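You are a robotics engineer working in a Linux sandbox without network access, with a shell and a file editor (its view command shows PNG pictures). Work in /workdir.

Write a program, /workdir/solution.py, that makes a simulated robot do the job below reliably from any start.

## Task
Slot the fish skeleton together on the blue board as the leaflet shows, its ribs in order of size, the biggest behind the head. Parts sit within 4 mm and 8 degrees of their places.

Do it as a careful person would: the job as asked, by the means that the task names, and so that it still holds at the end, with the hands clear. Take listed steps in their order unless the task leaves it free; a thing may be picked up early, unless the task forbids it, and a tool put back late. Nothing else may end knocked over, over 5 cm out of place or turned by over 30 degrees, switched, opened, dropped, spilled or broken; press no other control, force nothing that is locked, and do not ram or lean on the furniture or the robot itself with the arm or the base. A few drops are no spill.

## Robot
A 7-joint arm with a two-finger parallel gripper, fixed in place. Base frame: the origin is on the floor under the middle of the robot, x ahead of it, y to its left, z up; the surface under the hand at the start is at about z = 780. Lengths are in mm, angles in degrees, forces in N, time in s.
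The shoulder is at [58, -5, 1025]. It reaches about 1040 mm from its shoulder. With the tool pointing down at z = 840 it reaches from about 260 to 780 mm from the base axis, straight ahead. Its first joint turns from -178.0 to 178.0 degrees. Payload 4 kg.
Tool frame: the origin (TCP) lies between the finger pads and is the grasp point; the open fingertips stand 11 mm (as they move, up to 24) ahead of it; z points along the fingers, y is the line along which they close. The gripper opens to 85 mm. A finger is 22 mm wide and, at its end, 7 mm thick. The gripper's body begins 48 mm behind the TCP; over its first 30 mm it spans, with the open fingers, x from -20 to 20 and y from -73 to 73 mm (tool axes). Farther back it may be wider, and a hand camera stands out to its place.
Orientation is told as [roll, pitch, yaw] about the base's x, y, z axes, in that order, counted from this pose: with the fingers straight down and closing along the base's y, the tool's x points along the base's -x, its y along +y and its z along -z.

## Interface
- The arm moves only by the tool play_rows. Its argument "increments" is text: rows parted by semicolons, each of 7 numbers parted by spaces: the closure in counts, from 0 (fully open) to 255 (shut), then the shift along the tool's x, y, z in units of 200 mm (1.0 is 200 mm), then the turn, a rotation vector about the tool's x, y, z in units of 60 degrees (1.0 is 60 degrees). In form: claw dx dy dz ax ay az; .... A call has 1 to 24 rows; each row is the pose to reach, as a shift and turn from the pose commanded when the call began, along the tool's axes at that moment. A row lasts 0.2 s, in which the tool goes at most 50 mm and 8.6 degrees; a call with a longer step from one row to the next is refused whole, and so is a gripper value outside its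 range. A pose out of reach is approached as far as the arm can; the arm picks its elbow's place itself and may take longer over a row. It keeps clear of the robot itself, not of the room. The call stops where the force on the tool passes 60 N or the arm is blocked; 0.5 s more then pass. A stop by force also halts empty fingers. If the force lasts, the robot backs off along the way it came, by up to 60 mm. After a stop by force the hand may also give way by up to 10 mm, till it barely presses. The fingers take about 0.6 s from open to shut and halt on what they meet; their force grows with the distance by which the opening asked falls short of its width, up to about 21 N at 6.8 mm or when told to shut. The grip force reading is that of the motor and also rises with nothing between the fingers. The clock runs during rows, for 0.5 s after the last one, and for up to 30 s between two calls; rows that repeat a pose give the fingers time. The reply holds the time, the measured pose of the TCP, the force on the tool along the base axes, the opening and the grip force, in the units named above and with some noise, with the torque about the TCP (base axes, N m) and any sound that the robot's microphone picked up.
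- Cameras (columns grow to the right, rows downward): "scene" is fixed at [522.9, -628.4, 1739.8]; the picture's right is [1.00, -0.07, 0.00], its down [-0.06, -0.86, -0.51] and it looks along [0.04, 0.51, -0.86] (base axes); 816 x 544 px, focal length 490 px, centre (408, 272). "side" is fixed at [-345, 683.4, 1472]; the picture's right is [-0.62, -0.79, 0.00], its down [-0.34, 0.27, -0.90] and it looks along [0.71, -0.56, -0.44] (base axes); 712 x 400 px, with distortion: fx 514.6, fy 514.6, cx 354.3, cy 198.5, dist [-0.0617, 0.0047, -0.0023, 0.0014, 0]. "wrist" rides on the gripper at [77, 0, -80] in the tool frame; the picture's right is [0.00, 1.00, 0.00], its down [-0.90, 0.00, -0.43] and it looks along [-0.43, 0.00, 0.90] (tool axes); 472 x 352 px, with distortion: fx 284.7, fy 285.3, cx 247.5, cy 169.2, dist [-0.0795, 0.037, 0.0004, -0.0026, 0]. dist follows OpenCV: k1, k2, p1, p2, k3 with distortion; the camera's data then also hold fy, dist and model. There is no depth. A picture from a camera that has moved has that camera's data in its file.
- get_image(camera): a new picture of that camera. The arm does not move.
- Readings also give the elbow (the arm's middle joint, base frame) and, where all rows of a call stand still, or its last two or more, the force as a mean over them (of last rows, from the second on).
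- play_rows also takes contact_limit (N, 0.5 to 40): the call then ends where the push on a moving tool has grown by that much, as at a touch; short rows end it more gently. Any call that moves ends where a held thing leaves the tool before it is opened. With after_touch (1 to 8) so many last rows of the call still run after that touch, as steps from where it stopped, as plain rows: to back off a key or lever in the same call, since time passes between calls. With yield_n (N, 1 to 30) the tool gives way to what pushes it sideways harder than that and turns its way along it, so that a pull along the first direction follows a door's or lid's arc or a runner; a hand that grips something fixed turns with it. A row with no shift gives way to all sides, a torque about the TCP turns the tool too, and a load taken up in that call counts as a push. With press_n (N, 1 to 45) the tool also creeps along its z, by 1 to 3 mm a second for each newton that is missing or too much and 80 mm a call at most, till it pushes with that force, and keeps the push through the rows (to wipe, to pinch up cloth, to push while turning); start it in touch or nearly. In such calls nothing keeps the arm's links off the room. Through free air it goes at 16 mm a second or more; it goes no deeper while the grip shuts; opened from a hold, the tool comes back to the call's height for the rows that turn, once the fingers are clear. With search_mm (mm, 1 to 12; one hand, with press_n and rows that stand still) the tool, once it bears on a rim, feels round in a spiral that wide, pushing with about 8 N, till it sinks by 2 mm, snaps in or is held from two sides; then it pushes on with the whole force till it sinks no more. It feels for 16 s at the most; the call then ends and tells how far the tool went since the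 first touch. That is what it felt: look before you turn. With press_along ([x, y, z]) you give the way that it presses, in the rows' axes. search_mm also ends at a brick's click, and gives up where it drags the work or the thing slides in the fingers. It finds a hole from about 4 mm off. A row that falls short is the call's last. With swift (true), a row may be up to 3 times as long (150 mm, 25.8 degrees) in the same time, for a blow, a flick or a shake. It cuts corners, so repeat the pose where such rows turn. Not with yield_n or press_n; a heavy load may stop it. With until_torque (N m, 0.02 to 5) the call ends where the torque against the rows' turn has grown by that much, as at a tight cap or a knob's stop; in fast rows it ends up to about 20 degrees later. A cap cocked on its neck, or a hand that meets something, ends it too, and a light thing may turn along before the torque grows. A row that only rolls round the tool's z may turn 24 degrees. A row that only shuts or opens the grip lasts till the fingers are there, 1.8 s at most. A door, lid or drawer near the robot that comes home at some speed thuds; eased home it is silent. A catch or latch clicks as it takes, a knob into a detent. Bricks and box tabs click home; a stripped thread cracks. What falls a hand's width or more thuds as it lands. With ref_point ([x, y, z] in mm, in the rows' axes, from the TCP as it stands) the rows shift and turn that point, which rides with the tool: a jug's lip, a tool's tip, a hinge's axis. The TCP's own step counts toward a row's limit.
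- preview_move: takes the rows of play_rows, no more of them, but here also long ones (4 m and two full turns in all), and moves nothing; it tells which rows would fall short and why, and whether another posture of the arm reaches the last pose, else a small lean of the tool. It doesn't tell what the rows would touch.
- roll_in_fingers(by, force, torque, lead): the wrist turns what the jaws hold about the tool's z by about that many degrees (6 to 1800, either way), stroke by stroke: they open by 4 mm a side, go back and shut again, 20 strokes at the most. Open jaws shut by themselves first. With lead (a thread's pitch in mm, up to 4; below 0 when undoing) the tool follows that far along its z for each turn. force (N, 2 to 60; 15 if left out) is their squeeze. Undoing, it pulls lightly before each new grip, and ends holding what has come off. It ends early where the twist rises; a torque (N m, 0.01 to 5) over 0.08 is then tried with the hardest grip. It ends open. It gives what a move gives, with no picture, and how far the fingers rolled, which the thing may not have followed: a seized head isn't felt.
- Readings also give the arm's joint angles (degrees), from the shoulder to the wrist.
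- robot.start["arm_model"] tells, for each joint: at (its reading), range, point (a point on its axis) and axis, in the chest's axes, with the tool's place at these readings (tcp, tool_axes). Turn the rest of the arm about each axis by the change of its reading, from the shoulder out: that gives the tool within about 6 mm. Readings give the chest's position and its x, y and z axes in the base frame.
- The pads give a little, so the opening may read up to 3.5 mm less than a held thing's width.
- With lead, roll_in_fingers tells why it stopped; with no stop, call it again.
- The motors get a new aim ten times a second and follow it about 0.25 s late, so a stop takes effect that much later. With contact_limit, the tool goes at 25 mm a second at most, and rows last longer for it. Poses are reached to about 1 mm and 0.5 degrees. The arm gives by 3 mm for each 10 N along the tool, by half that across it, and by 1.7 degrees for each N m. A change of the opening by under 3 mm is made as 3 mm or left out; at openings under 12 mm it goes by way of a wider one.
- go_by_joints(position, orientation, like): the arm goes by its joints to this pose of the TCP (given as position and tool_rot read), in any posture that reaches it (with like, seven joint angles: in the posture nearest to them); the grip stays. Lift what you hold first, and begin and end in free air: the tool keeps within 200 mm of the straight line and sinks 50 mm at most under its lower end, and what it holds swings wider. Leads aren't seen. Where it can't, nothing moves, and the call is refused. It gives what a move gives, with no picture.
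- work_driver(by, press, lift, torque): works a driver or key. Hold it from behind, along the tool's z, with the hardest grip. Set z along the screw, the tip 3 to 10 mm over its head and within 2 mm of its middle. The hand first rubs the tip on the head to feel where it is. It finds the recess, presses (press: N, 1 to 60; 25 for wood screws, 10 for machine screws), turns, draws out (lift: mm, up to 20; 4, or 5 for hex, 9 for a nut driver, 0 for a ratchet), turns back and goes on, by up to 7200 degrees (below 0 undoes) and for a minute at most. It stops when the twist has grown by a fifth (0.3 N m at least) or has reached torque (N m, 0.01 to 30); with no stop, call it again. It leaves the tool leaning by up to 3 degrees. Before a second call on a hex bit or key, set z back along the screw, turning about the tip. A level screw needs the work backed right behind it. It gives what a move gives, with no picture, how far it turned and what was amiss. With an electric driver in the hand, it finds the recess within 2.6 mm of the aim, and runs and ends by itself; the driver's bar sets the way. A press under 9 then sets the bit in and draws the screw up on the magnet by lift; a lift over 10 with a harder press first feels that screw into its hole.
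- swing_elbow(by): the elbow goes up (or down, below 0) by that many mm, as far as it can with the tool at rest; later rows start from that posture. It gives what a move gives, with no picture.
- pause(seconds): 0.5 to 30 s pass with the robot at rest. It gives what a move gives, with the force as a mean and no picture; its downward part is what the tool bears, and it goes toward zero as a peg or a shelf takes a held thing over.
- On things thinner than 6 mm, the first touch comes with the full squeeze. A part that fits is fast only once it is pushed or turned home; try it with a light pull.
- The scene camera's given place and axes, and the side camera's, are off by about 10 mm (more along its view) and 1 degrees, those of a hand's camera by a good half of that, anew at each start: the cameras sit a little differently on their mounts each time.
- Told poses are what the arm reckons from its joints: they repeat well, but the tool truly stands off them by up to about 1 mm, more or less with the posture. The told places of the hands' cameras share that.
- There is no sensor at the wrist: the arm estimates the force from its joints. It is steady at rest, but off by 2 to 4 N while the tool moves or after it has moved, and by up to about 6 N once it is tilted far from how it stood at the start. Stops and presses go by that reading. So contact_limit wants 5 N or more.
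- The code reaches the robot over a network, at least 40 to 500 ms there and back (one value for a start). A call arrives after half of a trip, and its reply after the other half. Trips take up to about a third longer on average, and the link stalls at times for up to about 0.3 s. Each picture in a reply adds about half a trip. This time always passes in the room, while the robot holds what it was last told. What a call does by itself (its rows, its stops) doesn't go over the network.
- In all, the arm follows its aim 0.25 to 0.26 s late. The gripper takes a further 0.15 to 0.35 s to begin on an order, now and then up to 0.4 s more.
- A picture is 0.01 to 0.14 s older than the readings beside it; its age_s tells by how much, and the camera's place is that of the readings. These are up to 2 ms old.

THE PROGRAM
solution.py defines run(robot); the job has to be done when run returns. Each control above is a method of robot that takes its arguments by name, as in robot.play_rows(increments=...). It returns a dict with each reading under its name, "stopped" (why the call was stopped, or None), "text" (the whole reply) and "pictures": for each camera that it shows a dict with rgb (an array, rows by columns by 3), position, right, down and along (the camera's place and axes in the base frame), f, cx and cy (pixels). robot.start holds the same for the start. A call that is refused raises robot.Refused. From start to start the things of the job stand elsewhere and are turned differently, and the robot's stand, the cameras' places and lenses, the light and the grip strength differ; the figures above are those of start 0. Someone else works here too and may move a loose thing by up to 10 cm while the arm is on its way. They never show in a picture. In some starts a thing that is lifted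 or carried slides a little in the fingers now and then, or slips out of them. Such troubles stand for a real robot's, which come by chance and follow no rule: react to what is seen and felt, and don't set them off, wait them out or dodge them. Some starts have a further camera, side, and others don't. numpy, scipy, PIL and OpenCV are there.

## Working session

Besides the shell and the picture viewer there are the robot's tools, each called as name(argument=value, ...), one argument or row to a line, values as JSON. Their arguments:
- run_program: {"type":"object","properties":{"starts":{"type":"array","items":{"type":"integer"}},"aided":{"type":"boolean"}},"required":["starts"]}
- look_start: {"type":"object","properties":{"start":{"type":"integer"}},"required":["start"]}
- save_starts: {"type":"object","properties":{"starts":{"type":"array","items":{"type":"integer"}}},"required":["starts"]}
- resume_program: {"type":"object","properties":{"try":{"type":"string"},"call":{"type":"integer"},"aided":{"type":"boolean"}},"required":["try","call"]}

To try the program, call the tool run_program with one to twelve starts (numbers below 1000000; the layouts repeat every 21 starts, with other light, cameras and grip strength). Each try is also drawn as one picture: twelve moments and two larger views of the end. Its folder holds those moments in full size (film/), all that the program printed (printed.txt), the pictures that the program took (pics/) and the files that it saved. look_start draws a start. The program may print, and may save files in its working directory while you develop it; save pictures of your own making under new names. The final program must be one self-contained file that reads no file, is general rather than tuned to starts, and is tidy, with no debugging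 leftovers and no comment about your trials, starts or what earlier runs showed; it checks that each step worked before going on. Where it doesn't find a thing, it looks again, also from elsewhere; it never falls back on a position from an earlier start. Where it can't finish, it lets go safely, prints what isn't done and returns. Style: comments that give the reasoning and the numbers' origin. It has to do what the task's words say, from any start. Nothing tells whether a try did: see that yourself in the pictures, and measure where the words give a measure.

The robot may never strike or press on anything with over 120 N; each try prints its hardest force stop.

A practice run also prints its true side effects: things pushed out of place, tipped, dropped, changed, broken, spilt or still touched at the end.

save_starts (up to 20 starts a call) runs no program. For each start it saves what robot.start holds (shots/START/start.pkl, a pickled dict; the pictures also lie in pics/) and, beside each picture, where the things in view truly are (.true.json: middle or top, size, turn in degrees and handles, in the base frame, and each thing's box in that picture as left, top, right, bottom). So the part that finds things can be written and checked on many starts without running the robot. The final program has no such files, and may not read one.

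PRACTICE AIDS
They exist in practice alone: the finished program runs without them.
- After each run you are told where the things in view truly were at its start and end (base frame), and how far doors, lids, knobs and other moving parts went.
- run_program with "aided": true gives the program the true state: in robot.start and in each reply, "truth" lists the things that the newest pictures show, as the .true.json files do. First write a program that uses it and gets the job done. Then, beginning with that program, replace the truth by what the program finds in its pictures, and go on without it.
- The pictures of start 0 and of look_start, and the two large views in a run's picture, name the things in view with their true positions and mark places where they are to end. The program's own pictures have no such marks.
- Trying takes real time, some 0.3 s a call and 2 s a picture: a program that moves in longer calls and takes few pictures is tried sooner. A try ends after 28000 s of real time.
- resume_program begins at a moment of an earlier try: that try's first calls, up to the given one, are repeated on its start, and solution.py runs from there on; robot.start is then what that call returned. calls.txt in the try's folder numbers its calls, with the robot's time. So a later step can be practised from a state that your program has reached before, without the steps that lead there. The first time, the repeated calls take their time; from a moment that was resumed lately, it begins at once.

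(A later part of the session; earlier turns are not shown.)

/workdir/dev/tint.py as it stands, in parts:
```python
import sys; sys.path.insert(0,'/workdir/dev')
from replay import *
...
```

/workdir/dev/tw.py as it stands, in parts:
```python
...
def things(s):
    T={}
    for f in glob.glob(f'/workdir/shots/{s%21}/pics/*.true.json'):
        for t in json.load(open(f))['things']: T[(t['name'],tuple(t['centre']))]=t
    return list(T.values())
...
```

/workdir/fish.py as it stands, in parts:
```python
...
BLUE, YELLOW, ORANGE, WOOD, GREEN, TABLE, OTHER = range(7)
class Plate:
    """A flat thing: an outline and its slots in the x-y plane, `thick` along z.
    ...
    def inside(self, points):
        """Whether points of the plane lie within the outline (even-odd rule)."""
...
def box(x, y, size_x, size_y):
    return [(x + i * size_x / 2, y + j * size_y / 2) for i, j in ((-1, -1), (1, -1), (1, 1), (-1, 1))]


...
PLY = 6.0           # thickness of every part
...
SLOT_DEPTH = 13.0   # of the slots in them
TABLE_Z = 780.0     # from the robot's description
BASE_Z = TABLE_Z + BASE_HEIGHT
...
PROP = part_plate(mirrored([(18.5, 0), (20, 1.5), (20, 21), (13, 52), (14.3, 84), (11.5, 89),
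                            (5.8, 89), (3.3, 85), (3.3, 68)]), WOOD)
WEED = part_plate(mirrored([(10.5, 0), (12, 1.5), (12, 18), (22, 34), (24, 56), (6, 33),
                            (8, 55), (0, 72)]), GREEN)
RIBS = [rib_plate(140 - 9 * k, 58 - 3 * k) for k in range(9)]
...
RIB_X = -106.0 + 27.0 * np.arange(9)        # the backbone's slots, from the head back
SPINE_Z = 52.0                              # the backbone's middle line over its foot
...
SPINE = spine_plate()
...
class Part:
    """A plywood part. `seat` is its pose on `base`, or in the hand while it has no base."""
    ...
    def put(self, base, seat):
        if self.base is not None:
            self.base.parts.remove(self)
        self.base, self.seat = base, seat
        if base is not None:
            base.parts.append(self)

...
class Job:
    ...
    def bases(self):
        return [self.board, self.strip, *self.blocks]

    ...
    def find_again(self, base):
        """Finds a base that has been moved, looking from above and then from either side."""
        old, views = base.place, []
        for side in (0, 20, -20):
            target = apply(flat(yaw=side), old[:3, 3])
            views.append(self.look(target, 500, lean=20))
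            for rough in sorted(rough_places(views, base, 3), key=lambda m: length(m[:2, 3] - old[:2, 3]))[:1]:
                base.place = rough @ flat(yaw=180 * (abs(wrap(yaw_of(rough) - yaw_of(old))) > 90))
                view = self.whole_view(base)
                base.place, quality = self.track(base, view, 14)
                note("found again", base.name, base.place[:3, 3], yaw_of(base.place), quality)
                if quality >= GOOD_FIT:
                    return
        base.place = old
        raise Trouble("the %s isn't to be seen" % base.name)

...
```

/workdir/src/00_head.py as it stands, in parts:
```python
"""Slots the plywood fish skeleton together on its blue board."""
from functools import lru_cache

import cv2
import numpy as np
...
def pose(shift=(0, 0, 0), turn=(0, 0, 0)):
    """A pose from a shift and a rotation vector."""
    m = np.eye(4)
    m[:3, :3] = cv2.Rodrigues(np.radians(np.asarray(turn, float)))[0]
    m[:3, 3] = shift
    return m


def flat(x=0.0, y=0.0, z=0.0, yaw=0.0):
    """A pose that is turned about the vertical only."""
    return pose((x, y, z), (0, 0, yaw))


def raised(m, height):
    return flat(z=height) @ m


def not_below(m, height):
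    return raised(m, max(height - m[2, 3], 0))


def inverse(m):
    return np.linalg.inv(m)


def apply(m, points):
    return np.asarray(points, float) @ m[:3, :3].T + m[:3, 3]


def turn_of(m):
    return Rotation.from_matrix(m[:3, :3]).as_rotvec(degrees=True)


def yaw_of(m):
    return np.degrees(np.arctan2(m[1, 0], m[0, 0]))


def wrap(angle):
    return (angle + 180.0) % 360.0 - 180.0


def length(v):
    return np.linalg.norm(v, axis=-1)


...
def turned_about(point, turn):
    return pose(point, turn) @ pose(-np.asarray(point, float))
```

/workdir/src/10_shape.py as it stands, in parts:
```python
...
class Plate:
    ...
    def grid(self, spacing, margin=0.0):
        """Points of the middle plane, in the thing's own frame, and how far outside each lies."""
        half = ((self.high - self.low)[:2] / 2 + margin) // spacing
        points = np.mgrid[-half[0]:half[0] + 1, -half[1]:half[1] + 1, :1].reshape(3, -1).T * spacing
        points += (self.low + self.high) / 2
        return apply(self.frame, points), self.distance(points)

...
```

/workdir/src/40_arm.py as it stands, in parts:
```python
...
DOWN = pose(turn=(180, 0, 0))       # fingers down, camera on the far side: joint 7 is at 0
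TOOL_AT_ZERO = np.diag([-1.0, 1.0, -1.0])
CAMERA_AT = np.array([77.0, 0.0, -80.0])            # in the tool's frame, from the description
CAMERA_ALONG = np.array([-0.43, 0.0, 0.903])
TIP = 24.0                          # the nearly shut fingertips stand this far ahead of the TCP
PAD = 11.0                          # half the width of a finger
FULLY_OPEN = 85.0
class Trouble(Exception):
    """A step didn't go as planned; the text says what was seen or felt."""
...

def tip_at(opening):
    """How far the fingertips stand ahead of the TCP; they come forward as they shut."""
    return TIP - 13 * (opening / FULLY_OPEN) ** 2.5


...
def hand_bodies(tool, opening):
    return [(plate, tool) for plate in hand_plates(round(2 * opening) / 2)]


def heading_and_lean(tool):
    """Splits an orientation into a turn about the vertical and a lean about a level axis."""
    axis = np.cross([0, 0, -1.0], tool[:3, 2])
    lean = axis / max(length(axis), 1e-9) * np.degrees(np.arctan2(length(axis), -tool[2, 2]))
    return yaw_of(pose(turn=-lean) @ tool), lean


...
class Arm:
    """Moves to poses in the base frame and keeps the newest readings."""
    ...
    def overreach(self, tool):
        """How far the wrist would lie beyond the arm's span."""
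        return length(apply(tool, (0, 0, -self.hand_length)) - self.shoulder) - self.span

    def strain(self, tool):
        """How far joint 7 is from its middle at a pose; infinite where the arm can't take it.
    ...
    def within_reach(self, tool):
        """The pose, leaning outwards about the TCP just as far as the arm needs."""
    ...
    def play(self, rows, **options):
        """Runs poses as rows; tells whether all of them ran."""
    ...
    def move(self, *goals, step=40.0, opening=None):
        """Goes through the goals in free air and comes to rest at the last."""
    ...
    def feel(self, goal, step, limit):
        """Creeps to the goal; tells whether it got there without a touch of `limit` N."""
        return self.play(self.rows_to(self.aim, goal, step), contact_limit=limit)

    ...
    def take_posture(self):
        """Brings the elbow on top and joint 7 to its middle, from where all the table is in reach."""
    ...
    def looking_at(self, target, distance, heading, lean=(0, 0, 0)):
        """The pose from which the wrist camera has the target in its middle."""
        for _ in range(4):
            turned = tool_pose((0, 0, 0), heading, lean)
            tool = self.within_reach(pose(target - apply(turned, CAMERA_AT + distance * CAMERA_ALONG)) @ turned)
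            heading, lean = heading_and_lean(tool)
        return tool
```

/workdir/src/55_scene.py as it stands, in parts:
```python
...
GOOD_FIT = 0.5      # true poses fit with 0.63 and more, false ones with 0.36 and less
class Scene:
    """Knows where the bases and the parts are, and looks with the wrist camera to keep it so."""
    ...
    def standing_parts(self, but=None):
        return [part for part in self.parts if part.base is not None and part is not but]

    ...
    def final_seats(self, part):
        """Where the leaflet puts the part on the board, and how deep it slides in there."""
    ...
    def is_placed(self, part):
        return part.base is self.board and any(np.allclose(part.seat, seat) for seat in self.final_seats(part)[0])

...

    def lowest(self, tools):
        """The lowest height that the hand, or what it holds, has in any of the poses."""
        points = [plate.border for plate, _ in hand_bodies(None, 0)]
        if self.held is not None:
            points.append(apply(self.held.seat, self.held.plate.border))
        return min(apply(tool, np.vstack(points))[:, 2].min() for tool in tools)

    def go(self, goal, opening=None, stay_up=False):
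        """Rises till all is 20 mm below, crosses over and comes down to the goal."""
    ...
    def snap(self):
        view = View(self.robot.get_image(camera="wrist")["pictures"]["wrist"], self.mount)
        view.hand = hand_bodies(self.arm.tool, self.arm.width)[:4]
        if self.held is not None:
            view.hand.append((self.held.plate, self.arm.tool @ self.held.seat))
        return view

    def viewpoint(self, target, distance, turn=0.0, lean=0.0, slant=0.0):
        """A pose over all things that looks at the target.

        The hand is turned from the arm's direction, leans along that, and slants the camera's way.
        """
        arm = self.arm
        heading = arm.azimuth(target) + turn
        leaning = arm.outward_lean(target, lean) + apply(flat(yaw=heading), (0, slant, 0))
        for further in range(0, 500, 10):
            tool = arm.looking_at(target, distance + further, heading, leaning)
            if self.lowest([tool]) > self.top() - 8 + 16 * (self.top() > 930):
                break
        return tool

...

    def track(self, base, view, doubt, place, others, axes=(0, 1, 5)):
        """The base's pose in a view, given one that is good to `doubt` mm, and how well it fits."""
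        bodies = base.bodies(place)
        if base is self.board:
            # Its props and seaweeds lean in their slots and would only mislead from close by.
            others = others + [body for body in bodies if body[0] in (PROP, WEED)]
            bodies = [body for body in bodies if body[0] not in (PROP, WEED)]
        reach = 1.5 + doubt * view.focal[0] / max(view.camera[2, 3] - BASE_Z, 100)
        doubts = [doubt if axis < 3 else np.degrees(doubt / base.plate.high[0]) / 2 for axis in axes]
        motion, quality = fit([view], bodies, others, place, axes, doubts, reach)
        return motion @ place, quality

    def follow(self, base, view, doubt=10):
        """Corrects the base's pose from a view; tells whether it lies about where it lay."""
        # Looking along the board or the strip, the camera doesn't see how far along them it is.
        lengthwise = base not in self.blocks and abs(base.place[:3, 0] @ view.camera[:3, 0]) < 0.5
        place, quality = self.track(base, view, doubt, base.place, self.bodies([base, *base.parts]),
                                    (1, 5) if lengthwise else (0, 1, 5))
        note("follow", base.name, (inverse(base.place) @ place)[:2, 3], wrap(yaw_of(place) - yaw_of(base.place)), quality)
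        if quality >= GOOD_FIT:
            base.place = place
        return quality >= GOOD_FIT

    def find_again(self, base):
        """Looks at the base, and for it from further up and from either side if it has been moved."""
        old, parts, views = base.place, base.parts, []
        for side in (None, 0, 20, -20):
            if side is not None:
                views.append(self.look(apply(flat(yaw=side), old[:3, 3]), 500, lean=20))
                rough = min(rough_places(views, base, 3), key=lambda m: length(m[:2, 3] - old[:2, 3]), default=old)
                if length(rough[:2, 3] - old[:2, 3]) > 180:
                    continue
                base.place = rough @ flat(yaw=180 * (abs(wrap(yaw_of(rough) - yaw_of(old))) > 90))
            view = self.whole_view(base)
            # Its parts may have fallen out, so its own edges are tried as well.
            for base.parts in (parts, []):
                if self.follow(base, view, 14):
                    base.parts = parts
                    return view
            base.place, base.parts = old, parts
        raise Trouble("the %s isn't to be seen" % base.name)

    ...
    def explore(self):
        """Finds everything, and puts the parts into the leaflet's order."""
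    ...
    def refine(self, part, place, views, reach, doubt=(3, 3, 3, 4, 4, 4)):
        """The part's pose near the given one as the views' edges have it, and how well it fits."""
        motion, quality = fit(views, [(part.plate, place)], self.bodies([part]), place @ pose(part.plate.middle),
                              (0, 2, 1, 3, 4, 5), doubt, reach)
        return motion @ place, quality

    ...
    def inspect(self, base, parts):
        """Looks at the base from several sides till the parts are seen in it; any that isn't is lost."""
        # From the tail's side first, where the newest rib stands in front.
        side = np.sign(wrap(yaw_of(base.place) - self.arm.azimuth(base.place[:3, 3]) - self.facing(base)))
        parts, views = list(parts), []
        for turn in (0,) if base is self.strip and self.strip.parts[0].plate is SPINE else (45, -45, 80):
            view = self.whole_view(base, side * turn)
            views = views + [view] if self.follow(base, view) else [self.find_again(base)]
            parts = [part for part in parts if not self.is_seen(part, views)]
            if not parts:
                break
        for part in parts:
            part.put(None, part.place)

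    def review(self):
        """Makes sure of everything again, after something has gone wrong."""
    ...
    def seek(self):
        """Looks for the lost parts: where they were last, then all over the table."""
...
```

```bash
cd /workdir; python3 - <<'E'
def sub(f,a,b,n=1):
    s=open(f).read(); assert a in s,(f,a); open(f,'w').write(s.replace(a,b,n))
f='src/55_scene.py'
sub(f,'''    def lowest(self, tools):
        """The lowest height that the hand, or what it holds, has in any of the poses."""
        points = [plate.border for plate, _ in hand_bodies(None, 0)]
''','''    def lowest(self, tools, opening=0):
        """The lowest height that the hand, or what it holds, has in any of the poses."""
        points = [plate.border for plate, _ in hand_bodies(None, opening)]
''')
sub(f,'self.lowest([tool]) > self.top() - 8 + 16 * (self.top() > 930)','self.lowest([tool], arm.width) > self.top() + 6')
sub(f,'''    def track(self, base, view, doubt, place, others, axes=(0, 1, 5)):
        """The base's pose in a view, given one that is good to `doubt` mm, and how well it fits."""
        bodies = base.bodies(place)
        if base is self.board:
            # Its props and seaweeds lean in their slots and would only mislead from close by.
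            others = others + [body for body in bodies if body[0] in (PROP, WEED)]
            bodies = [body for body in bodies if body[0] not in (PROP, WEED)]
''','''    def track(self, base, view, doubt, place, others, axes=(0, 1, 5), bare=False):
        """The base's pose in a view, given one that is good to `doubt` mm, and how well it fits."""
        bodies = base.bodies(place)
        # Props and seaweeds lean in the board's slots, and from close by that would mislead.
        loose = [PROP, WEED, SPINE, *RIBS] if bare else [PROP, WEED] if base is self.board else []
        others = others + [body for body in bodies if body[0] in loose]
        bodies = [body for body in bodies if body[0] not in loose]
''')
sub(f,'def follow(self, base, view, doubt=10):','def follow(self, base, view, doubt=10, bare=False):')
sub(f,'(1, 5) if lengthwise else (0, 1, 5))','(1, 5) if lengthwise else (0, 1, 5), bare)')
sub(f,'old, parts, views = base.place, base.parts, []','old, views = base.place, []')
sub(f,'''            for base.parts in (parts, []):
                if self.follow(base, view, 14):
                    base.parts = parts
                    return view
            base.place, base.parts = old, parts
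''','''            if self.follow(base, view, 14) or self.follow(base, view, 14, bare=True):
                return view
            base.place = old
''')
sub(f,'''for turn in (0,) if base is self.strip and self.strip.parts[0].plate is SPINE else (45, -45, 80):''','for turn in (0, 25, -25) if base is self.strip else (45, -45, 80):')
E
cat > src/58_plan.py <<'E'

# ---------------------------------------------------------------- choosing grips

BACK = 36.0     # the fingers come in and leave along their length over this distance
ROOM = 3.0      # the least gap between the hand and other things
UP = np.array([0.0, 0.0, 1.0])


class Grip:
    """A way to hold a part: the tool's pose in the part's frame and the width between the pads.

    `pivot` is the pads' middle for a grip by the faces, and None for one by the edges.
    """

    def __init__(self, tool, width, cost, pivot=None):
        self.tool, self.width, self.cost, self.pivot = tool, width, cost, pivot
        self.by_faces = pivot is not None
        self.opening = width + 10


@lru_cache(maxsize=None)
def face_grips(plate):
    """Grips by the faces: at the top with any lean, and for a fallen part all round its rim."""
    height = plate.high[1]
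    # The pads' middle on the part, and how far the fingertips go beyond it: they stay over the
    # backbone's bar on a rib, and in the middle of that bar on the backbone.
    x, z, beyond = {SPINE: (RIB_X[3] + 13.5, SPINE_Z, 16), PROP: (0, 74, 15), WEED: (0, 60, 12)}.get(
        plate, (0, height - 10, min(10, height / 2 - 26.5)))
    holds = [((x, 0, z), along, beyond, abs(along) / (3 if plate is SPINE else 6)) for along in range(-50, 51, 2)]
    for along in range(60, 301, 30):
        way = apply(pose(turn=(0, along, 0)), UP)
        point = (x, 0, z) if plate is SPINE else plate.border[np.argmax(plate.border @ way)] * [1, 0, 1] - 8 * way
        holds.append((point, along, 12, 12))
    return [Grip(pose(point, (0, along, 0)) @ flat(yaw=flip) @ DOWN @ pose((0, 0, beyond - TIP)), PLY, cost, point)
            for point, along, beyond, cost in holds for flip in (0, 180)]


def fingertips(lean, opening):
    """The tool's pose, leaning about y, whose fingertips stand on the origin with most of their overlap there."""
    turned = pose(turn=(0, lean, 0)) @ DOWN
    corner = apply(turned, (PAD * np.sign(lean), 0, tip_at(opening)))
    slope = np.tan(np.radians(abs(lean)))
    # The middle of a finger's cross-section 4 mm over its lowest corner.
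    middle = np.sign(lean) * (4 * slope - min(4 / slope, 2 * PAD * np.cos(np.arctan(slope)))) / 2 if lean else 0
    return pose(-corner - [middle, 0, 0]) @ turned


@lru_cache(maxsize=None)
def edge_grips(plate):
    """Grips by the edges, for a part that lies on a face, with the fingertips 0.8 mm over its bed.

    Those that lean towards the part's top let the hand stand it up by leaning the other way.
    """
    if plate is SPINE:
        holds = [((x, 0, SPINE_Z), 2 * BAR, 0, abs(x + 12) / 20) for x in RIB_X[2:5] + 13.5]
    else:
        # Where the two edges are parallel, or nearly so.
        heights = {PROP: (68, 12), WEED: (46, 10)}.get(plate, plate.high[1] * np.array([0.5, 0.62, 0.38]))
        holds = [((0, 0, z), 2 * plate.border[np.abs(plate.border[:, 2] - z) < 5, 0].max(), 90, 2.0 * (k > 0))
                 for k, z in enumerate(heights)]
    grips = []
    for point, width, yaw, cost in holds:
        for side in (1, -1):
            # The frame in which the part lies flat with that side up; the fingers close along y.
            bed = pose(point, (-90 * side, 0, 0)) @ flat(z=0.8 - PLY / 2, yaw=yaw)
            grips += [Grip(bed @ fingertips(lean, width) @ flat(yaw=flip), width, cost + abs(lean) / 20)
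                      for lean in (0, 25, -25, 42, -42, 52, -52) for flip in (0, 180)]
    return grips


class Obstacles:
    """The table, the bases and some parts, for telling how near other bodies come to them."""

    def __init__(self, parts, bases=()):
        self.bases = bases
        points = [np.zeros((0, 3))] + [apply(thing.place, thing.plate.border) for thing in [*parts, *bases]]
        for part in parts:
            inner, outside = part.plate.grid(7)
            points.append(apply(part.place, inner[outside == 0]))
        self.points = np.vstack(points)

    def gap(self, bodies, enough=8.0):
        """The least distance to any of the bodies, if it is under `enough`."""
        def nearest(plate, place, points):
            points = apply(inverse(place @ plate.frame), points)
            near = ((points > plate.low - enough) & (points < plate.high + enough)).all(1)
            return plate.distance(points[near]).min() if near.any() else enough

        for plate, place in bodies:
            border = apply(place, plate.border)
            near = ((self.points > border.min(0) - enough) & (self.points < border.max(0) + enough)).all(1)
            enough = min(enough, nearest(plate, place, self.points[near]))
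            low = border[border[:, 2] < BASE_Z + enough]
            if len(low) and self.bases:
                enough = min(enough, low[:, 2].min() - TABLE_Z, *(nearest(b.plate, b.place, low) for b in self.bases))
        return enough

    def room(self, tools, opening):
        """The hand's least gap in the poses. The pads may come within 0.4 mm, as they must at a table."""
        room = 8.0
        for tool in tools:
            hand = hand_bodies(tool, opening)
            room = self.gap(hand[2:], min(room, self.gap(hand[:2], room) + ROOM - 0.4))
            if room < ROOM:
                break
        return room

    def cover(self, plate, place):
        """Whether something is right over a part, so that it can't be lifted."""
        back = inverse(place @ plate.frame)
        points, up = apply(back, self.points), back[:3, 2]
        if abs(up[2]) < 0.2:
            return False
        height = points[:, 2] / up[2]
        return plate.inside((points - height[:, None] * up)[height > 6 + 5 / abs(up[2])]).sum() > 3


def way_in(tool):
    """Poses of the hand as it comes down from above and then in along its fingers, last first."""
    return ([tool @ pose((0, 0, -back)) for back in np.linspace(0, BACK, 4)]
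            + [raised(tool @ pose((0, 0, -BACK)), height) for height in (25, 55, 90, 130)])


def way_up(tool):
    return [raised(tool, height) for height in (0, 15, 35, 60, 90, 130)]


class Planner:
    """Chooses how to take a part and where to bring it, given the scene as it is now.

    A part goes to its seat if one grip can do that; else to a spare slot, where it can be taken
    anew from above; else to a free spot of the table, turned so that it can be stood up.
    Costs count in degrees of lean, roughly.
    """

    SPARE, TABLE_SPOT = 30.0, 60.0

    def __init__(self, scene, part, due, random=None):
        self.scene, self.arm, self.part, self.due = scene, scene.arm, part, due
        self.random = random        # shuffles the costs, so that what has failed isn't just repeated
        others = scene.standing_parts(but=part)
        self.obstacles = Obstacles(others, scene.bases)
        self.in_the_way = Obstacles([other for other in others if not scene.is_placed(other)
                                     or other.plate is part.plate])

    def jitter(self):
        return 0.0 if self.random is None else self.random.uniform(0, 4)

    def seats(self):
        """Where the part may go: (cost, base, seat, how deep it slides in)."""
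        scene, part = self.scene, self.part
        seats, depth = scene.final_seats(part)
        options = [(length(apply(scene.board.place, seat[:3, 3]) - part.middle) / 100, scene.board, seat, depth)
                   for seat in seats if self.due]
        if part.base in scene.bases:
            return options
        if part.plate is SPINE:
            # With its other face up it can only be brought in the wrong way round, to be turned then.
            return options + [(self.SPARE, scene.board, flat(yaw=180) @ seats[0], depth)] * self.due
        for base in scene.blocks + [scene.strip]:
            for slot in base.slots:
                top = base.place @ slot @ pose((0, 0, part.plate.high[1])) @ DOWN
                far = max(self.arm.overreach(raised(top, SLOT_DEPTH)), 0)
                options += [(self.SPARE + far / 3, base, slot @ flat(yaw=flip), SLOT_DEPTH) for flip in (0, 180)]
        return options

    def target(self, grip, held, limit=np.inf):
        """The cheapest seat for the part when the tool has the pose `held` on it, or None."""
        options = []
        for cost, base, seat, depth in self.seats():
            tool = base.place @ seat @ held
            cost += max(self.arm.strain(tool), self.arm.strain(raised(tool, depth + 14))) / 100
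            # A camera that hangs low under a leaning hand sees little of where the part goes.
            cost += max(-tool[2, 0], 0) * 10 * grip.by_faces + self.jitter()
            if cost < limit and (tool[2, 2] < -0.55 or self.part.plate is SPINE):
                options.append((cost, base, seat, depth))
        best = None
        for cost, base, seat, depth in sorted(options, key=lambda option: option[0]):
            place = base.place @ seat
            if cost < limit and self.in_the_way.gap([(self.part.plate, m) for m in way_up(place)[:3]]) > 2:
                room = min(self.obstacles.room(way_in(place @ held), self.release(grip)),
                           self.obstacles.room(way_up(place @ held), grip.width))
                if room >= ROOM and cost + 6 - min(room, 6) < limit:
                    limit = cost + 6 - min(room, 6)
                    best = limit, base, seat, depth
        return best

    @staticmethod
    def release(grip):
        """The opening that lets go: a rib's neighbour leaves the fingers no more than 13.5 mm."""
        return 13.5 if grip.by_faces else grip.opening

    def cross_lean(self, grip):
        """The least lean across the part with which the arm gets to a grip: (degrees, tool's pose)."""
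        for across in sorted(np.arange(-16, 16.1, 0.5), key=abs) if grip.by_faces else [0]:
            tool = self.part.place @ turned_about(grip.pivot if across else UP, (across, 0, 0)) @ grip.tool
            if max(self.arm.strain(tool), self.arm.strain(raised(tool, SLOT_DEPTH))) < np.inf:
                return across, tool
        return None, None

    def pick(self):
        """The best grip: (grip, lean across the part, opening on the way in), or None."""
        part, options = self.part, []
        loose = part.base is self.scene.table
        if loose and self.obstacles.cover(part.plate, part.place):
            return None
        for grip in face_grips(part.plate) + edge_grips(part.plate) * loose:
            across, tool = self.cross_lean(grip)
            if across is not None and tool[2, 2] < -0.5:
                # Beyond a slot's play of 2.6 degrees the part jams and tilts its base as it is
                # lifted. The empty strip doesn't mind, but a block tips its ribs out.
                jam = max(abs(across) - 2.5, 0) * (3 if part.base in self.scene.blocks else 0.5)
                cost = grip.cost + abs(across) + jam + self.arm.strain(tool) / 100 + 10 * (not grip.by_faces)
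                options.append((cost + 4 * (1 + tool[2, 2]) + self.jitter(), grip, across, tool))
        best, limit = None, np.inf
        for cost, grip, across, tool in sorted(options, key=lambda option: option[0]):
            if cost >= limit:
                break
            opening = grip.opening + 30 * np.tan(np.radians(abs(across)))
            room = self.obstacles.room(way_in(tool), opening + 3 * loose)
            if room >= ROOM:
                room = min(room, self.obstacles.room([tool] + way_up(self.swung(grip, across, tool))[1:], grip.width))
            if room >= ROOM:
                cost += 2 * max(6 - room, 0)
                target = self.target(grip, grip.tool, limit - cost)
                cost += target[0] if target else self.TABLE_SPOT if loose else np.inf
                if cost < limit:
                    best, limit = (grip, across, opening), cost
                    why = cost, room, target and target[1].name
        if best:
            note("grip", part.name, "faces" if best[0].by_faces else "edges", best[0].tool[:3, 2], best[0].tool[:3, 0], best[1], why)
        return best

    def swung(self, grip, across, tool):
        """Where the tool should go as the part leaves its slot: taken aslant, it swings about its foot."""
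        if not across:
            return tool
        foot = apply(self.part.place, turned_about(grip.pivot, (across, 0, 0))[:3, 3])
        return flat(*0.7 * (self.part.place[:3, 3] - foot)[:2]) @ tool

    def free_spot(self, grip, held):
        """The tool's pose that lays the held part flat on free table, ready to be stood up."""
        scene, plate = self.scene, self.part.plate
        # The face that the hand is on comes up.
        side = 1 if held[1, 2] < 0 else -1
        lying = pose(turn=(90 * side, 0, 0)) @ pose(-plate.middle)
        tilt = turned_about((0, 0, 0), heading_and_lean(lying @ held)[1] * -0.5 * grip.by_faces) @ lying
        again = [g for g in edge_grips(plate) if g.cost < 2.2 and (lying @ g.tool)[2, 2] < 0 and (
            g.cost < 0.1 if plate is SPINE else g.tool[2, 2] < -0.6 and (lying @ g.tool)[2, 0] > 0)][0]
        spots = np.mgrid[-300:800:25, -800:800:25, TABLE_Z:TABLE_Z + 1].reshape(3, -1).T
        spots = spots[length(spots[:, :2] - self.arm.shoulder[:2]) < 700]
        outline = apply(lying, plate.border[::8])
        for spot in sorted(spots[scene.table.plate.inside(spots)], key=lambda p: length(p - self.arm.tool[:3, 3])):
            if self.obstacles.gap([(BEDDING, flat(*spot))], 4) < 4:
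                continue
            for yaw in sorted(range(0, 360, 30), key=lambda _: self.jitter()):
                at = flat(*spot, yaw)
                tool = at @ flat(z=-apply(tilt, plate.border)[:, 2].min()) @ tilt @ held
                later = at @ flat(z=PLY / 2) @ lying @ again.tool
                if (self.arm.strain(tool) < 150 and self.arm.strain(later) < 130
                        and scene.table.plate.inside(apply(at, outline * [1.4, 1.4, 1])).all()
                        and self.obstacles.gap([(plate, raised(at @ lying, 25))], 21) > 20
                        and self.obstacles.gap([(plate, raised(at @ lying, 12))], 9) > 8.9
                        and self.obstacles.room(way_in(raised(tool, 3)), grip.opening) > 4
                        and self.obstacles.room(way_in(raised(later, 3)), again.opening) > 4):
                    return tool
        raise Trouble("there is no free spot on the table for the %s" % self.part.name)

    def lies_free(self, place):
        """Whether the part could be taken by its edges, once it has sunk flat under this pose."""
        plate = self.part.plate
        middle, normal = apply(place, plate.middle), place[:3, 1] * np.sign(place[2, 1])
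        on_base = any(base.plate.inside(apply(inverse(base.place), [middle]))[0] for base in self.scene.bases)
        level = turned_about(middle, -heading_and_lean(pose(turn=np.degrees(np.cross(UP, normal))) @ DOWN)[1]) @ place
        for _ in range(3):
            normal = level[:3, 1] * np.sign(level[2, 1])
            level = turned_about(middle, np.degrees(np.cross(normal, UP))) @ level
        level = raised(level, (BASE_Z if on_base else TABLE_Z) + PLY / 2 - middle[2])
        if self.obstacles.cover(plate, level) or self.obstacles.gap([(plate, raised(level, 6))], 6) < 5.5:
            return False
        tools = [(grip, level @ grip.tool) for grip in edge_grips(plate) if grip.cost < 0.1]
        return any(tool[2, 2] < -0.9 and self.arm.strain(raised(tool, SLOT_DEPTH)) < np.inf
                   and self.obstacles.room(way_in(raised(tool, 4)), grip.opening + 14) > 6 for grip, tool in tools)

    def drag(self):
        """How to slide a part that can't be taken into the open: (pose of the shut fingers on it, shift)."""
        plate, place = self.part.plate, self.part.place
        inner, outside = plate.grid(12)
        inner = inner[outside == 0]
        touches = []
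        for point in inner[np.argsort(length(inner - plate.middle))][:12]:
            on_top = apply(place, point) + UP * PLY / 2 / max(abs(place[2, 1]), 0.4)
            for lean in (0, 25, -25, 45, -45, 58, -58):
                for yaw in range(0, 360, 30):
                    tool = flat(*on_top, yaw) @ fingertips(lean, 0)
                    cost = length(point - plate.middle) / 3 + abs(lean) / 5 + self.arm.strain(tool) / 100
                    if cost < np.inf:
                        touches.append((cost + self.jitter(), tool))
        touches = (tool for _, tool in sorted(touches, key=lambda touch: touch[0])
                   if self.obstacles.room(way_in(tool), 0) > 4)
        # Where the part gets free, sliding in each direction for as long as nothing is in its way.
        start, shifts = self.obstacles.gap([(plate, raised(place, 4))], 2), []
        for yaw in range(0, 360, 20):
            for distance in range(15, 241, 15):
                shift = flat(*apply(flat(yaw=yaw), (distance, 0, 0)))
                if (self.obstacles.gap([(plate, raised(shift @ place, 4))], 2) < min(start, 2) * 0.7
                        or not self.scene.table.plate.inside(apply(shift @ place, plate.border)).all()):
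                    break
                if self.lies_free(shift @ place):
                    shifts.append((distance + 10 * self.jitter(), shift[:3, 3] * (1 + 10 / distance)))
                    break
        for tool in islice(touches, 25):
            for _, shift in sorted(shifts, key=lambda each: each[0]):
                way = [pose(shift * share) @ tool for share in np.linspace(0, 1, 8)]
                if self.arm.strain(way[-1]) < np.inf and self.obstacles.room(way + way_in(way[-1]), 0) >= ROOM:
                    note("drag", self.part.name, tool[:3, 3], tool[:3, 2], shift, len(shifts))
                    return tool, shift
        note("no drag", len(shifts))
        return None


BEDDING = Plate([box(0, 0, 70, 70)], 20, OTHER, OTHER, flat(z=15))     # the least that a lying part needs

E
cat > src/60_job.py <<'E'

# ---------------------------------------------------------------- the job

class Job:
    def __init__(self, robot):
        self.robot, self.arm = robot, Arm(robot)
        self.scene = Scene(robot, self.arm)
        self.grip = None        # by which the held part was taken
        self.random = np.random.default_rng(0)

    def come_over(self, base, tool, opening=None):
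        """Travels to above a pose, which is given on the base, and makes sure of the base from there."""
        scene, old = self.scene, base.place
        scene.go(base.place @ tool, opening, stay_up=True)
        # A hand that leans far doesn't have the base in sight.
        if base is not scene.table and (base.place @ tool @ CAMERA)[2, 2] < -0.55 and not scene.follow(base, scene.snap()):
            scene.find_again(base)
            if length((inverse(old) @ base.place)[:3, 3]) > 10 or abs(wrap(yaw_of(old) - yaw_of(base.place))) > 3:
                raise Moved
            scene.go(base.place @ tool, opening, stay_up=True)
        goal = base.place @ tool
        self.arm.move(self.arm.within_reach(not_below(goal, self.arm.aim[2, 3])))
        if not self.arm.feel(self.arm.within_reach(goal), 8, 8):
            raise Trouble("the hand met something on its way down")

    def pick(self, part, planner, grip, across, opening):
        arm, scene, base = self.arm, self.scene, part.base
        on_base = part.seat @ turned_about(grip.pivot if across else UP, (across, 0, 0)) @ grip.tool
        self.come_over(base, on_base @ pose((0, 0, -BACK)), opening)
        tool = base.place @ on_base
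        if grip.by_faces:
            reached = arm.feel(tool, 8, 8)
        else:
            # The part is too thin to trust its height to a picture: feel for what it lies on.
            normal = part.place[:3, 1] * np.sign(part.place[2, 1])
            forward = (tip_at(grip.width) - tip_at(opening)) * tool[:3, 2]
            reached = arm.feel(pose(forward + 4 * normal) @ tool, 5, 8)
            touched = reached and not arm.feel(pose(forward - 4 * normal) @ tool, 1, 6)
            bed = (arm.tool[:3, 3] - tool[:3, 3] - forward) @ normal + 0.6 if touched else -2
            note("bed", reached, touched, bed)
            if reached:
                tool = pose(bed * normal) @ tool
                arm.move(tool)
        if not reached:
            raise Trouble("the fingers met something beside the %s" % part.name)
        arm.grip(0)
        note("gripped", arm.width, grip.width, arm.reply["wrist_force"])
        # The pads give by up to 3.5 mm, and a part that is taken aslant holds them apart.
        if not arm.holding or abs(arm.width - grip.width) > 4.5:
            arm.grip(opening)
            raise Trouble("the fingers didn't get the %s" % part.name)
        if grip.by_faces:
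            # The pads square and centre the part; within its own plane it stays as it stood.
            error = inverse(tool) @ arm.tool
            held = grip.tool @ pose(error[:3, 3] * [1, 0, 1], turn_of(error) * [0, 1, 0])
        else:
            held = inverse(part.place) @ arm.tool
            held = held @ pose((0, (inverse(held) @ grip.tool)[1, 3], 0))
        out = raised(pose(planner.swung(grip, across, tool)[:3, 3] - tool[:3, 3]) @ arm.aim, SLOT_DEPTH)
        part.put(None, inverse(held))
        scene.held, self.grip = part, grip
        arm.move(arm.within_reach(out), arm.within_reach(raised(out, 12)), step=6)

    def look_in_hand(self, part):
        """Measures a part that is held by its edges, where the camera has its face before it."""
        scene, arm = self.scene, self.arm
        scene.go(arm.aim, stay_up=True)
        view = scene.snap()
        view.hand.pop()
        place = arm.tool @ part.seat
        if abs(place[:3, 1] @ (view.camera[:3, 3] - place[:3, 3])) > 60:
            place, quality = scene.refine(part, place, [view], 9, (3, 4, 2, 6, 3, 3))
            note("in hand", (inverse(arm.tool @ part.seat) @ place)[:3, 3], turn_of(inverse(arm.tool @ part.seat) @ place), quality)
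            if quality >= GOOD_FIT:
                part.seat = inverse(arm.tool) @ place

    def insert(self, part, base, seat, depth):
        """Lowers the held part into a seat, which it enters `depth` mm above."""
        arm, scene, by_faces = self.arm, self.scene, self.grip.by_faces

        def goal(height, aside=0.0):
            return raised(base.place @ seat @ pose((0, aside, 0)) @ inverse(part.seat), height)

        def short():
            """How far the part would be over its seat if it hadn't slid in the fingers."""
            return arm.tool[2, 3] - goal(0)[2, 3]

        def sink(aside=0.0):
            arm.feel(goal(depth - 6, aside), 2.5 if by_faces else 1.2, 6)
            note("entered", aside, short(), arm.reply["wrist_force"], bool(arm.reply["stopped"]))
            if short() < depth - 3:
                arm.feel(goal(-2, aside), 4 if by_faces else 2, 8)
                note("pushed", short(), arm.reply["wrist_force"], bool(arm.reply["stopped"]))

        def press(force, **options):
            arm.play([arm.aim] * (3 if options else 6), press_n=force, press_along=(-arm.aim[2, :3]).tolist(), **options)
            note("searched" if options else "pressed", short(), arm.reply["wrist_force"])

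        self.come_over(base, inverse(base.place) @ goal(depth + 18))
        if by_faces:
            scene.follow(base, scene.snap(), 4)
        arm.move(goal(depth + 15))
        sink()
        # Up to 8 mm short, it is home and has slid in the fingers. Beyond, it may as well be on the rim.
        if depth == SLOT_DEPTH and short() > 8:
            # A touch beside the slot tells where its foot is.
            over = short() + SLOT_DEPTH + 3
            arm.move(goal(over), goal(over, 8), step=8)
            if arm.feel(goal(depth - 6, 8), 2.5 if by_faces else 1.2, 6):
                raise Trouble("the %s's foot isn't where it should be" % part.name)
            note("gauged", short() - depth)
            part.seat = inverse(arm.tool) @ raised(arm.tool @ part.seat, depth - short())
            # The slot leaves 0.3 mm a side, less than the arm is good for, so it is tried to and fro.
            for aside in (0, 0.7, -0.7, 1.4, -1.4, 0.3, -0.3, 2.1, -2.1, 2.8, -2.8, 3.5, -3.5)[:7 if by_faces else None]:
                arm.move(raised(arm.aim, 3), goal(depth + 3, aside), step=8)
                sink(aside)
                if short() < depth - 3:
                    break
        for _ in range(2):
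            if by_faces and short() > (3 if part.plate is SPINE else 8):
                before = short()
                press(7, search_mm=4)
                if short() > before - 2:
                    break
        if by_faces and short() > 1:
            press(10)
        # A rib or the backbone can't fall once it is this far down, and a look will tell the rest.
        if short() > (8 if depth == SLOT_DEPTH else 16):
            arm.move(arm.within_reach(raised(arm.aim, depth + 10)), step=10)
            raise Trouble("the %s didn't go home" % part.name)
        self.let_go(base, seat)
        scene.inspect(base, [part])

    def let_go(self, base, seat):
        self.arm.grip(Planner.release(self.grip))
        self.scene.held.put(base, seat)
        self.scene.held = None
        self.arm.move(self.arm.within_reach(self.arm.aim @ pose((0, 0, -BACK))), step=12)

    def lay_down(self, part, planner):
        """Puts the held part on free table."""
        tool = planner.free_spot(self.grip, inverse(part.seat))
        note("lay down", tool[:3, 3], tool[:3, 2])
        self.come_over(self.scene.table, raised(tool, 25))
        self.arm.feel(raised(tool, -15), 2, 6)
        self.let_go(None, self.arm.tool @ part.seat)

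    def drag(self, part, tool, shift):
        """Slides the part along under the shut fingertips."""
        arm = self.arm
        self.come_over(self.scene.table, tool @ pose((0, 0, -BACK)), 0)
        arm.feel(raised(tool, 6), 5, 6)
        arm.feel(raised(tool, -10), 1.5, 6)
        note("on it", arm.tool[:3, 3] - tool[:3, 3], arm.reply["wrist_force"])
        start, count = arm.aim, int(length(shift) / 4) + 1
        for first in range(0, count, 24):
            left = shift * (1 - first / count)
            rows = [pose(left * k / (count - first)) @ arm.aim for k in range(1, min(count - first, 24) + 1)]
            arm.play(rows, press_n=6, press_along=(-arm.aim[2, :3]).tolist())
        note("dragged", arm.tool[:3, 3] - start[:3, 3], arm.reply["wrist_force"])
        part.put(None, pose(shift) @ part.place)
        arm.move(raised(arm.aim, 5), raised(arm.aim, 5) @ pose((0, 0, -BACK)), step=12)
        self.scene.review()

    def advance(self, part, due, failures):
        """One move that brings the part nearer to its seat; tells whether there was any."""
        scene = self.scene
        planner = Planner(scene, part, due, self.random if failures else None)
        if scene.held is None:
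            if part.base is scene.strip:
                scene.find_again(scene.strip)
            plan = planner.pick()
            if plan is None:
                plan = planner.drag() if part.base is scene.table else None
                if plan is not None:
                    self.drag(part, *plan)
                return plan is not None
            self.pick(part, planner, *plan)
            if not self.grip.by_faces:
                self.look_in_hand(part)
        target = planner.target(self.grip, inverse(part.seat))
        if target is None or failures % 3 == 2:
            self.lay_down(part, planner)
        else:
            self.insert(part, *target[1:])
        return True

    def place(self, part):
        """Works on a part until it is in its seat; tells whether it is."""
        scene, failures = self.scene, 0
        for _ in range(14):
            try:
                if part in scene.lost:
                    scene.seek()
                if scene.is_placed(part) or part in scene.lost:
                    break
                if not self.advance(scene.held or part, scene.held in (None, part), failures):
                    # Other fallen parts may be in the way.
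                    others = sorted((p for p in scene.table.parts if p is not part), key=lambda p: length(p.middle - part.middle))
                    if not any(self.advance(other, False, failures) for other in others):
                        break
            except Moved:
                pass
            except Trouble as trouble:
                note("TROUBLE", trouble)
                failures += not isinstance(trouble, Slipped)
                self.recover(trouble)
        return scene.is_placed(part)

    def recover(self, trouble):
        """Backs off after a step that failed and, with the hand empty, looks at everything again."""
        arm, scene = self.arm, self.scene
        if isinstance(trouble, Slipped):
            fallen = arm.tool @ scene.held.seat
            scene.held.put(None, raised(fallen, BASE_Z - apply(fallen, scene.held.plate.middle)[2]))
            scene.held, arm.holding = None, False
        elif scene.held is None:
            arm.move(arm.within_reach(arm.aim @ pose((0, 0, -BACK))), step=12)
        scene.go(arm.aim, stay_up=True)
        if scene.held is None:
            arm.grip(FULLY_OPEN)
            scene.review()

    def run(self):
        scene = self.scene
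        self.arm.take_posture()
        scene.explore()
        for part in scene.parts:
            if not self.place(part):
                note("GAVE UP", part.name)
                if part.plate in (PROP, SPINE):
                    break
        scene.inspect(scene.board, scene.board.parts)
        note("NOT DONE", [part.name for part in scene.parts if not scene.is_placed(part)])
        self.arm.grip(FULLY_OPEN)


def note(*items):
    pass


def run(robot):
    Job(robot).run()
E
python3 - <<'E'
def sub(f,a,b,n=1):
    s=open(f).read(); assert a in s,(f,a); open(f,'w').write(s.replace(a,b,n))
sub('/workdir/src/00_head.py','from functools import lru_cache\n','from functools import lru_cache\nfrom itertools import islice\n')
f='/workdir/src/40_arm.py'
sub(f,'''CAMERA_AT = np.array([77.0, 0.0, -80.0])            # in the tool's frame, from the description
CAMERA_ALONG = np.array([-0.43, 0.0, 0.903])
''','''CAMERA = pose((77, 0, -80), (0, -25.5, 0))      # its place and line of sight, from the description
''')
sub(f,'apply(turned, CAMERA_AT + distance * CAMERA_ALONG)','apply(turned @ CAMERA, (0, 0, distance))')
sub(f,'''def tip_at''','''class Moved(Exception):
    """A base has been found somewhere else, so the step has to be planned anew."""


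def tip_at''')
E
./build.sh; cat > dev/plan_all.py <<'E'
import sys; sys.path.insert(0,'/workdir'); sys.path.insert(0,'/workdir/dev')
from tw import *
import fish,time
class R: pass
def world(s):
    r=R(); r.start=start(s); arm=Arm(r); sc=Scene(r,arm); B=bases(s)
    if 'board' not in B: return None
    sc.board.place,sc.strip.place=B['board'],B['strip']
    for blk,n,hs in zip(sc.blocks,(5,4),((95,140,68,113,86),(122,77,131,104))):
        blk.place=B[n]
        for h,seat in zip(hs,blk.slots): sc.parts.append(Part('rib %d'%h,RIBS[(140-h)//9],blk,seat))
    if abs(wrap(yaw_of(sc.board.place) - yaw_of(sc.strip.place))) > 90: sc.board.place = sc.board.place @ flat(yaw=180)
    sc.parts.sort(key=lambda part: ([PROP, WEED, SPINE, *RIBS].index(part.plate), apply(inverse(sc.board.place), part.middle)[0]))
    p=sc.board.place; y=np.sign(apply(inverse(p),[0,0,0])[1])
    sc.table.plate=Plate([apply(p,[(-800,y*240,0),(800,y*240,0),(800,-y*600,0),(-800,-y*600,0)])[:,:2]],2,TABLE,TABLE,flat(z=779))
    return sc
if __name__=='__main__':
  for s in range(21):
    sc=world(s)
    if sc is None: print(s,'no board'); continue
    out=[]; t0=time.time()
    for part in sc.parts:
        pl=Planner(sc,part,True); N=[]; fish.note=lambda *a:N.append(a)
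        plan=pl.pick()
        if plan is None: out.append(part.name+' NONE'); part.put(sc.board,sc.final_seats(part)[0][0]); continue
        g,across,op=plan; along=np.degrees(np.arctan2(g.tool[0,2],-g.tool[2,2])); t=pl.target(g,g.tool)
        if abs(along)>0.1 or across or N[0][-1][1]<6: out.append('%s %.0f/%.1f r%.1f'%(part.name,along,across,N[0][-1][1]))
        part.put(t[1],t[2])
    print(s,'%.1fs'%(time.time()-t0),' | '.join(out))
E
python3 dev/plan_all.py
```

```text
0 12.6s seaweed 6/0.0 r8.0 | rib 104 4/0.0 r8.0
1 no board
2 13.2s prop 2/0.0 r8.0 | backbone 0/12.0 r8.0
3 11.4s seaweed 12/0.0 r8.0 | backbone 0/6.5 r8.0
4 12.6s seaweed 10/0.0 r8.0
5 12.2s seaweed 6/0.0 r8.0
6 12.6s 
7 no board
8 no board
9 11.2s seaweed 12/0.0 r8.0 | rib 131 14/0.0 r8.0 | rib 104 26/-2.5 r8.0
10 11.7s seaweed 12/0.0 r8.0 | backbone 0/1.5 r8.0
11 no board
12 12.8s prop 6/0.0 r8.0 | seaweed 4/4.5 r3.0
13 11.7s seaweed 10/0.0 r8.0 | backbone 0/8.5 r8.0
14 11.0s prop 6/0.0 r8.0 | seaweed 2/0.0 r8.0
15 no board
16 11.4s prop 2/0.0 r8.0 | backbone 0/7.5 r8.0
17 11.4s seaweed 6/0.0 r8.0 | rib 104 4/0.0 r8.0
18 10.9s seaweed 10/0.0 r8.0
19 11.3s prop 8/0.0 r8.0 | seaweed 44/4.5 r4.4
20 13.6s seaweed 8/0.0 r8.0 | rib 104 16/0.0 r8.0
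```

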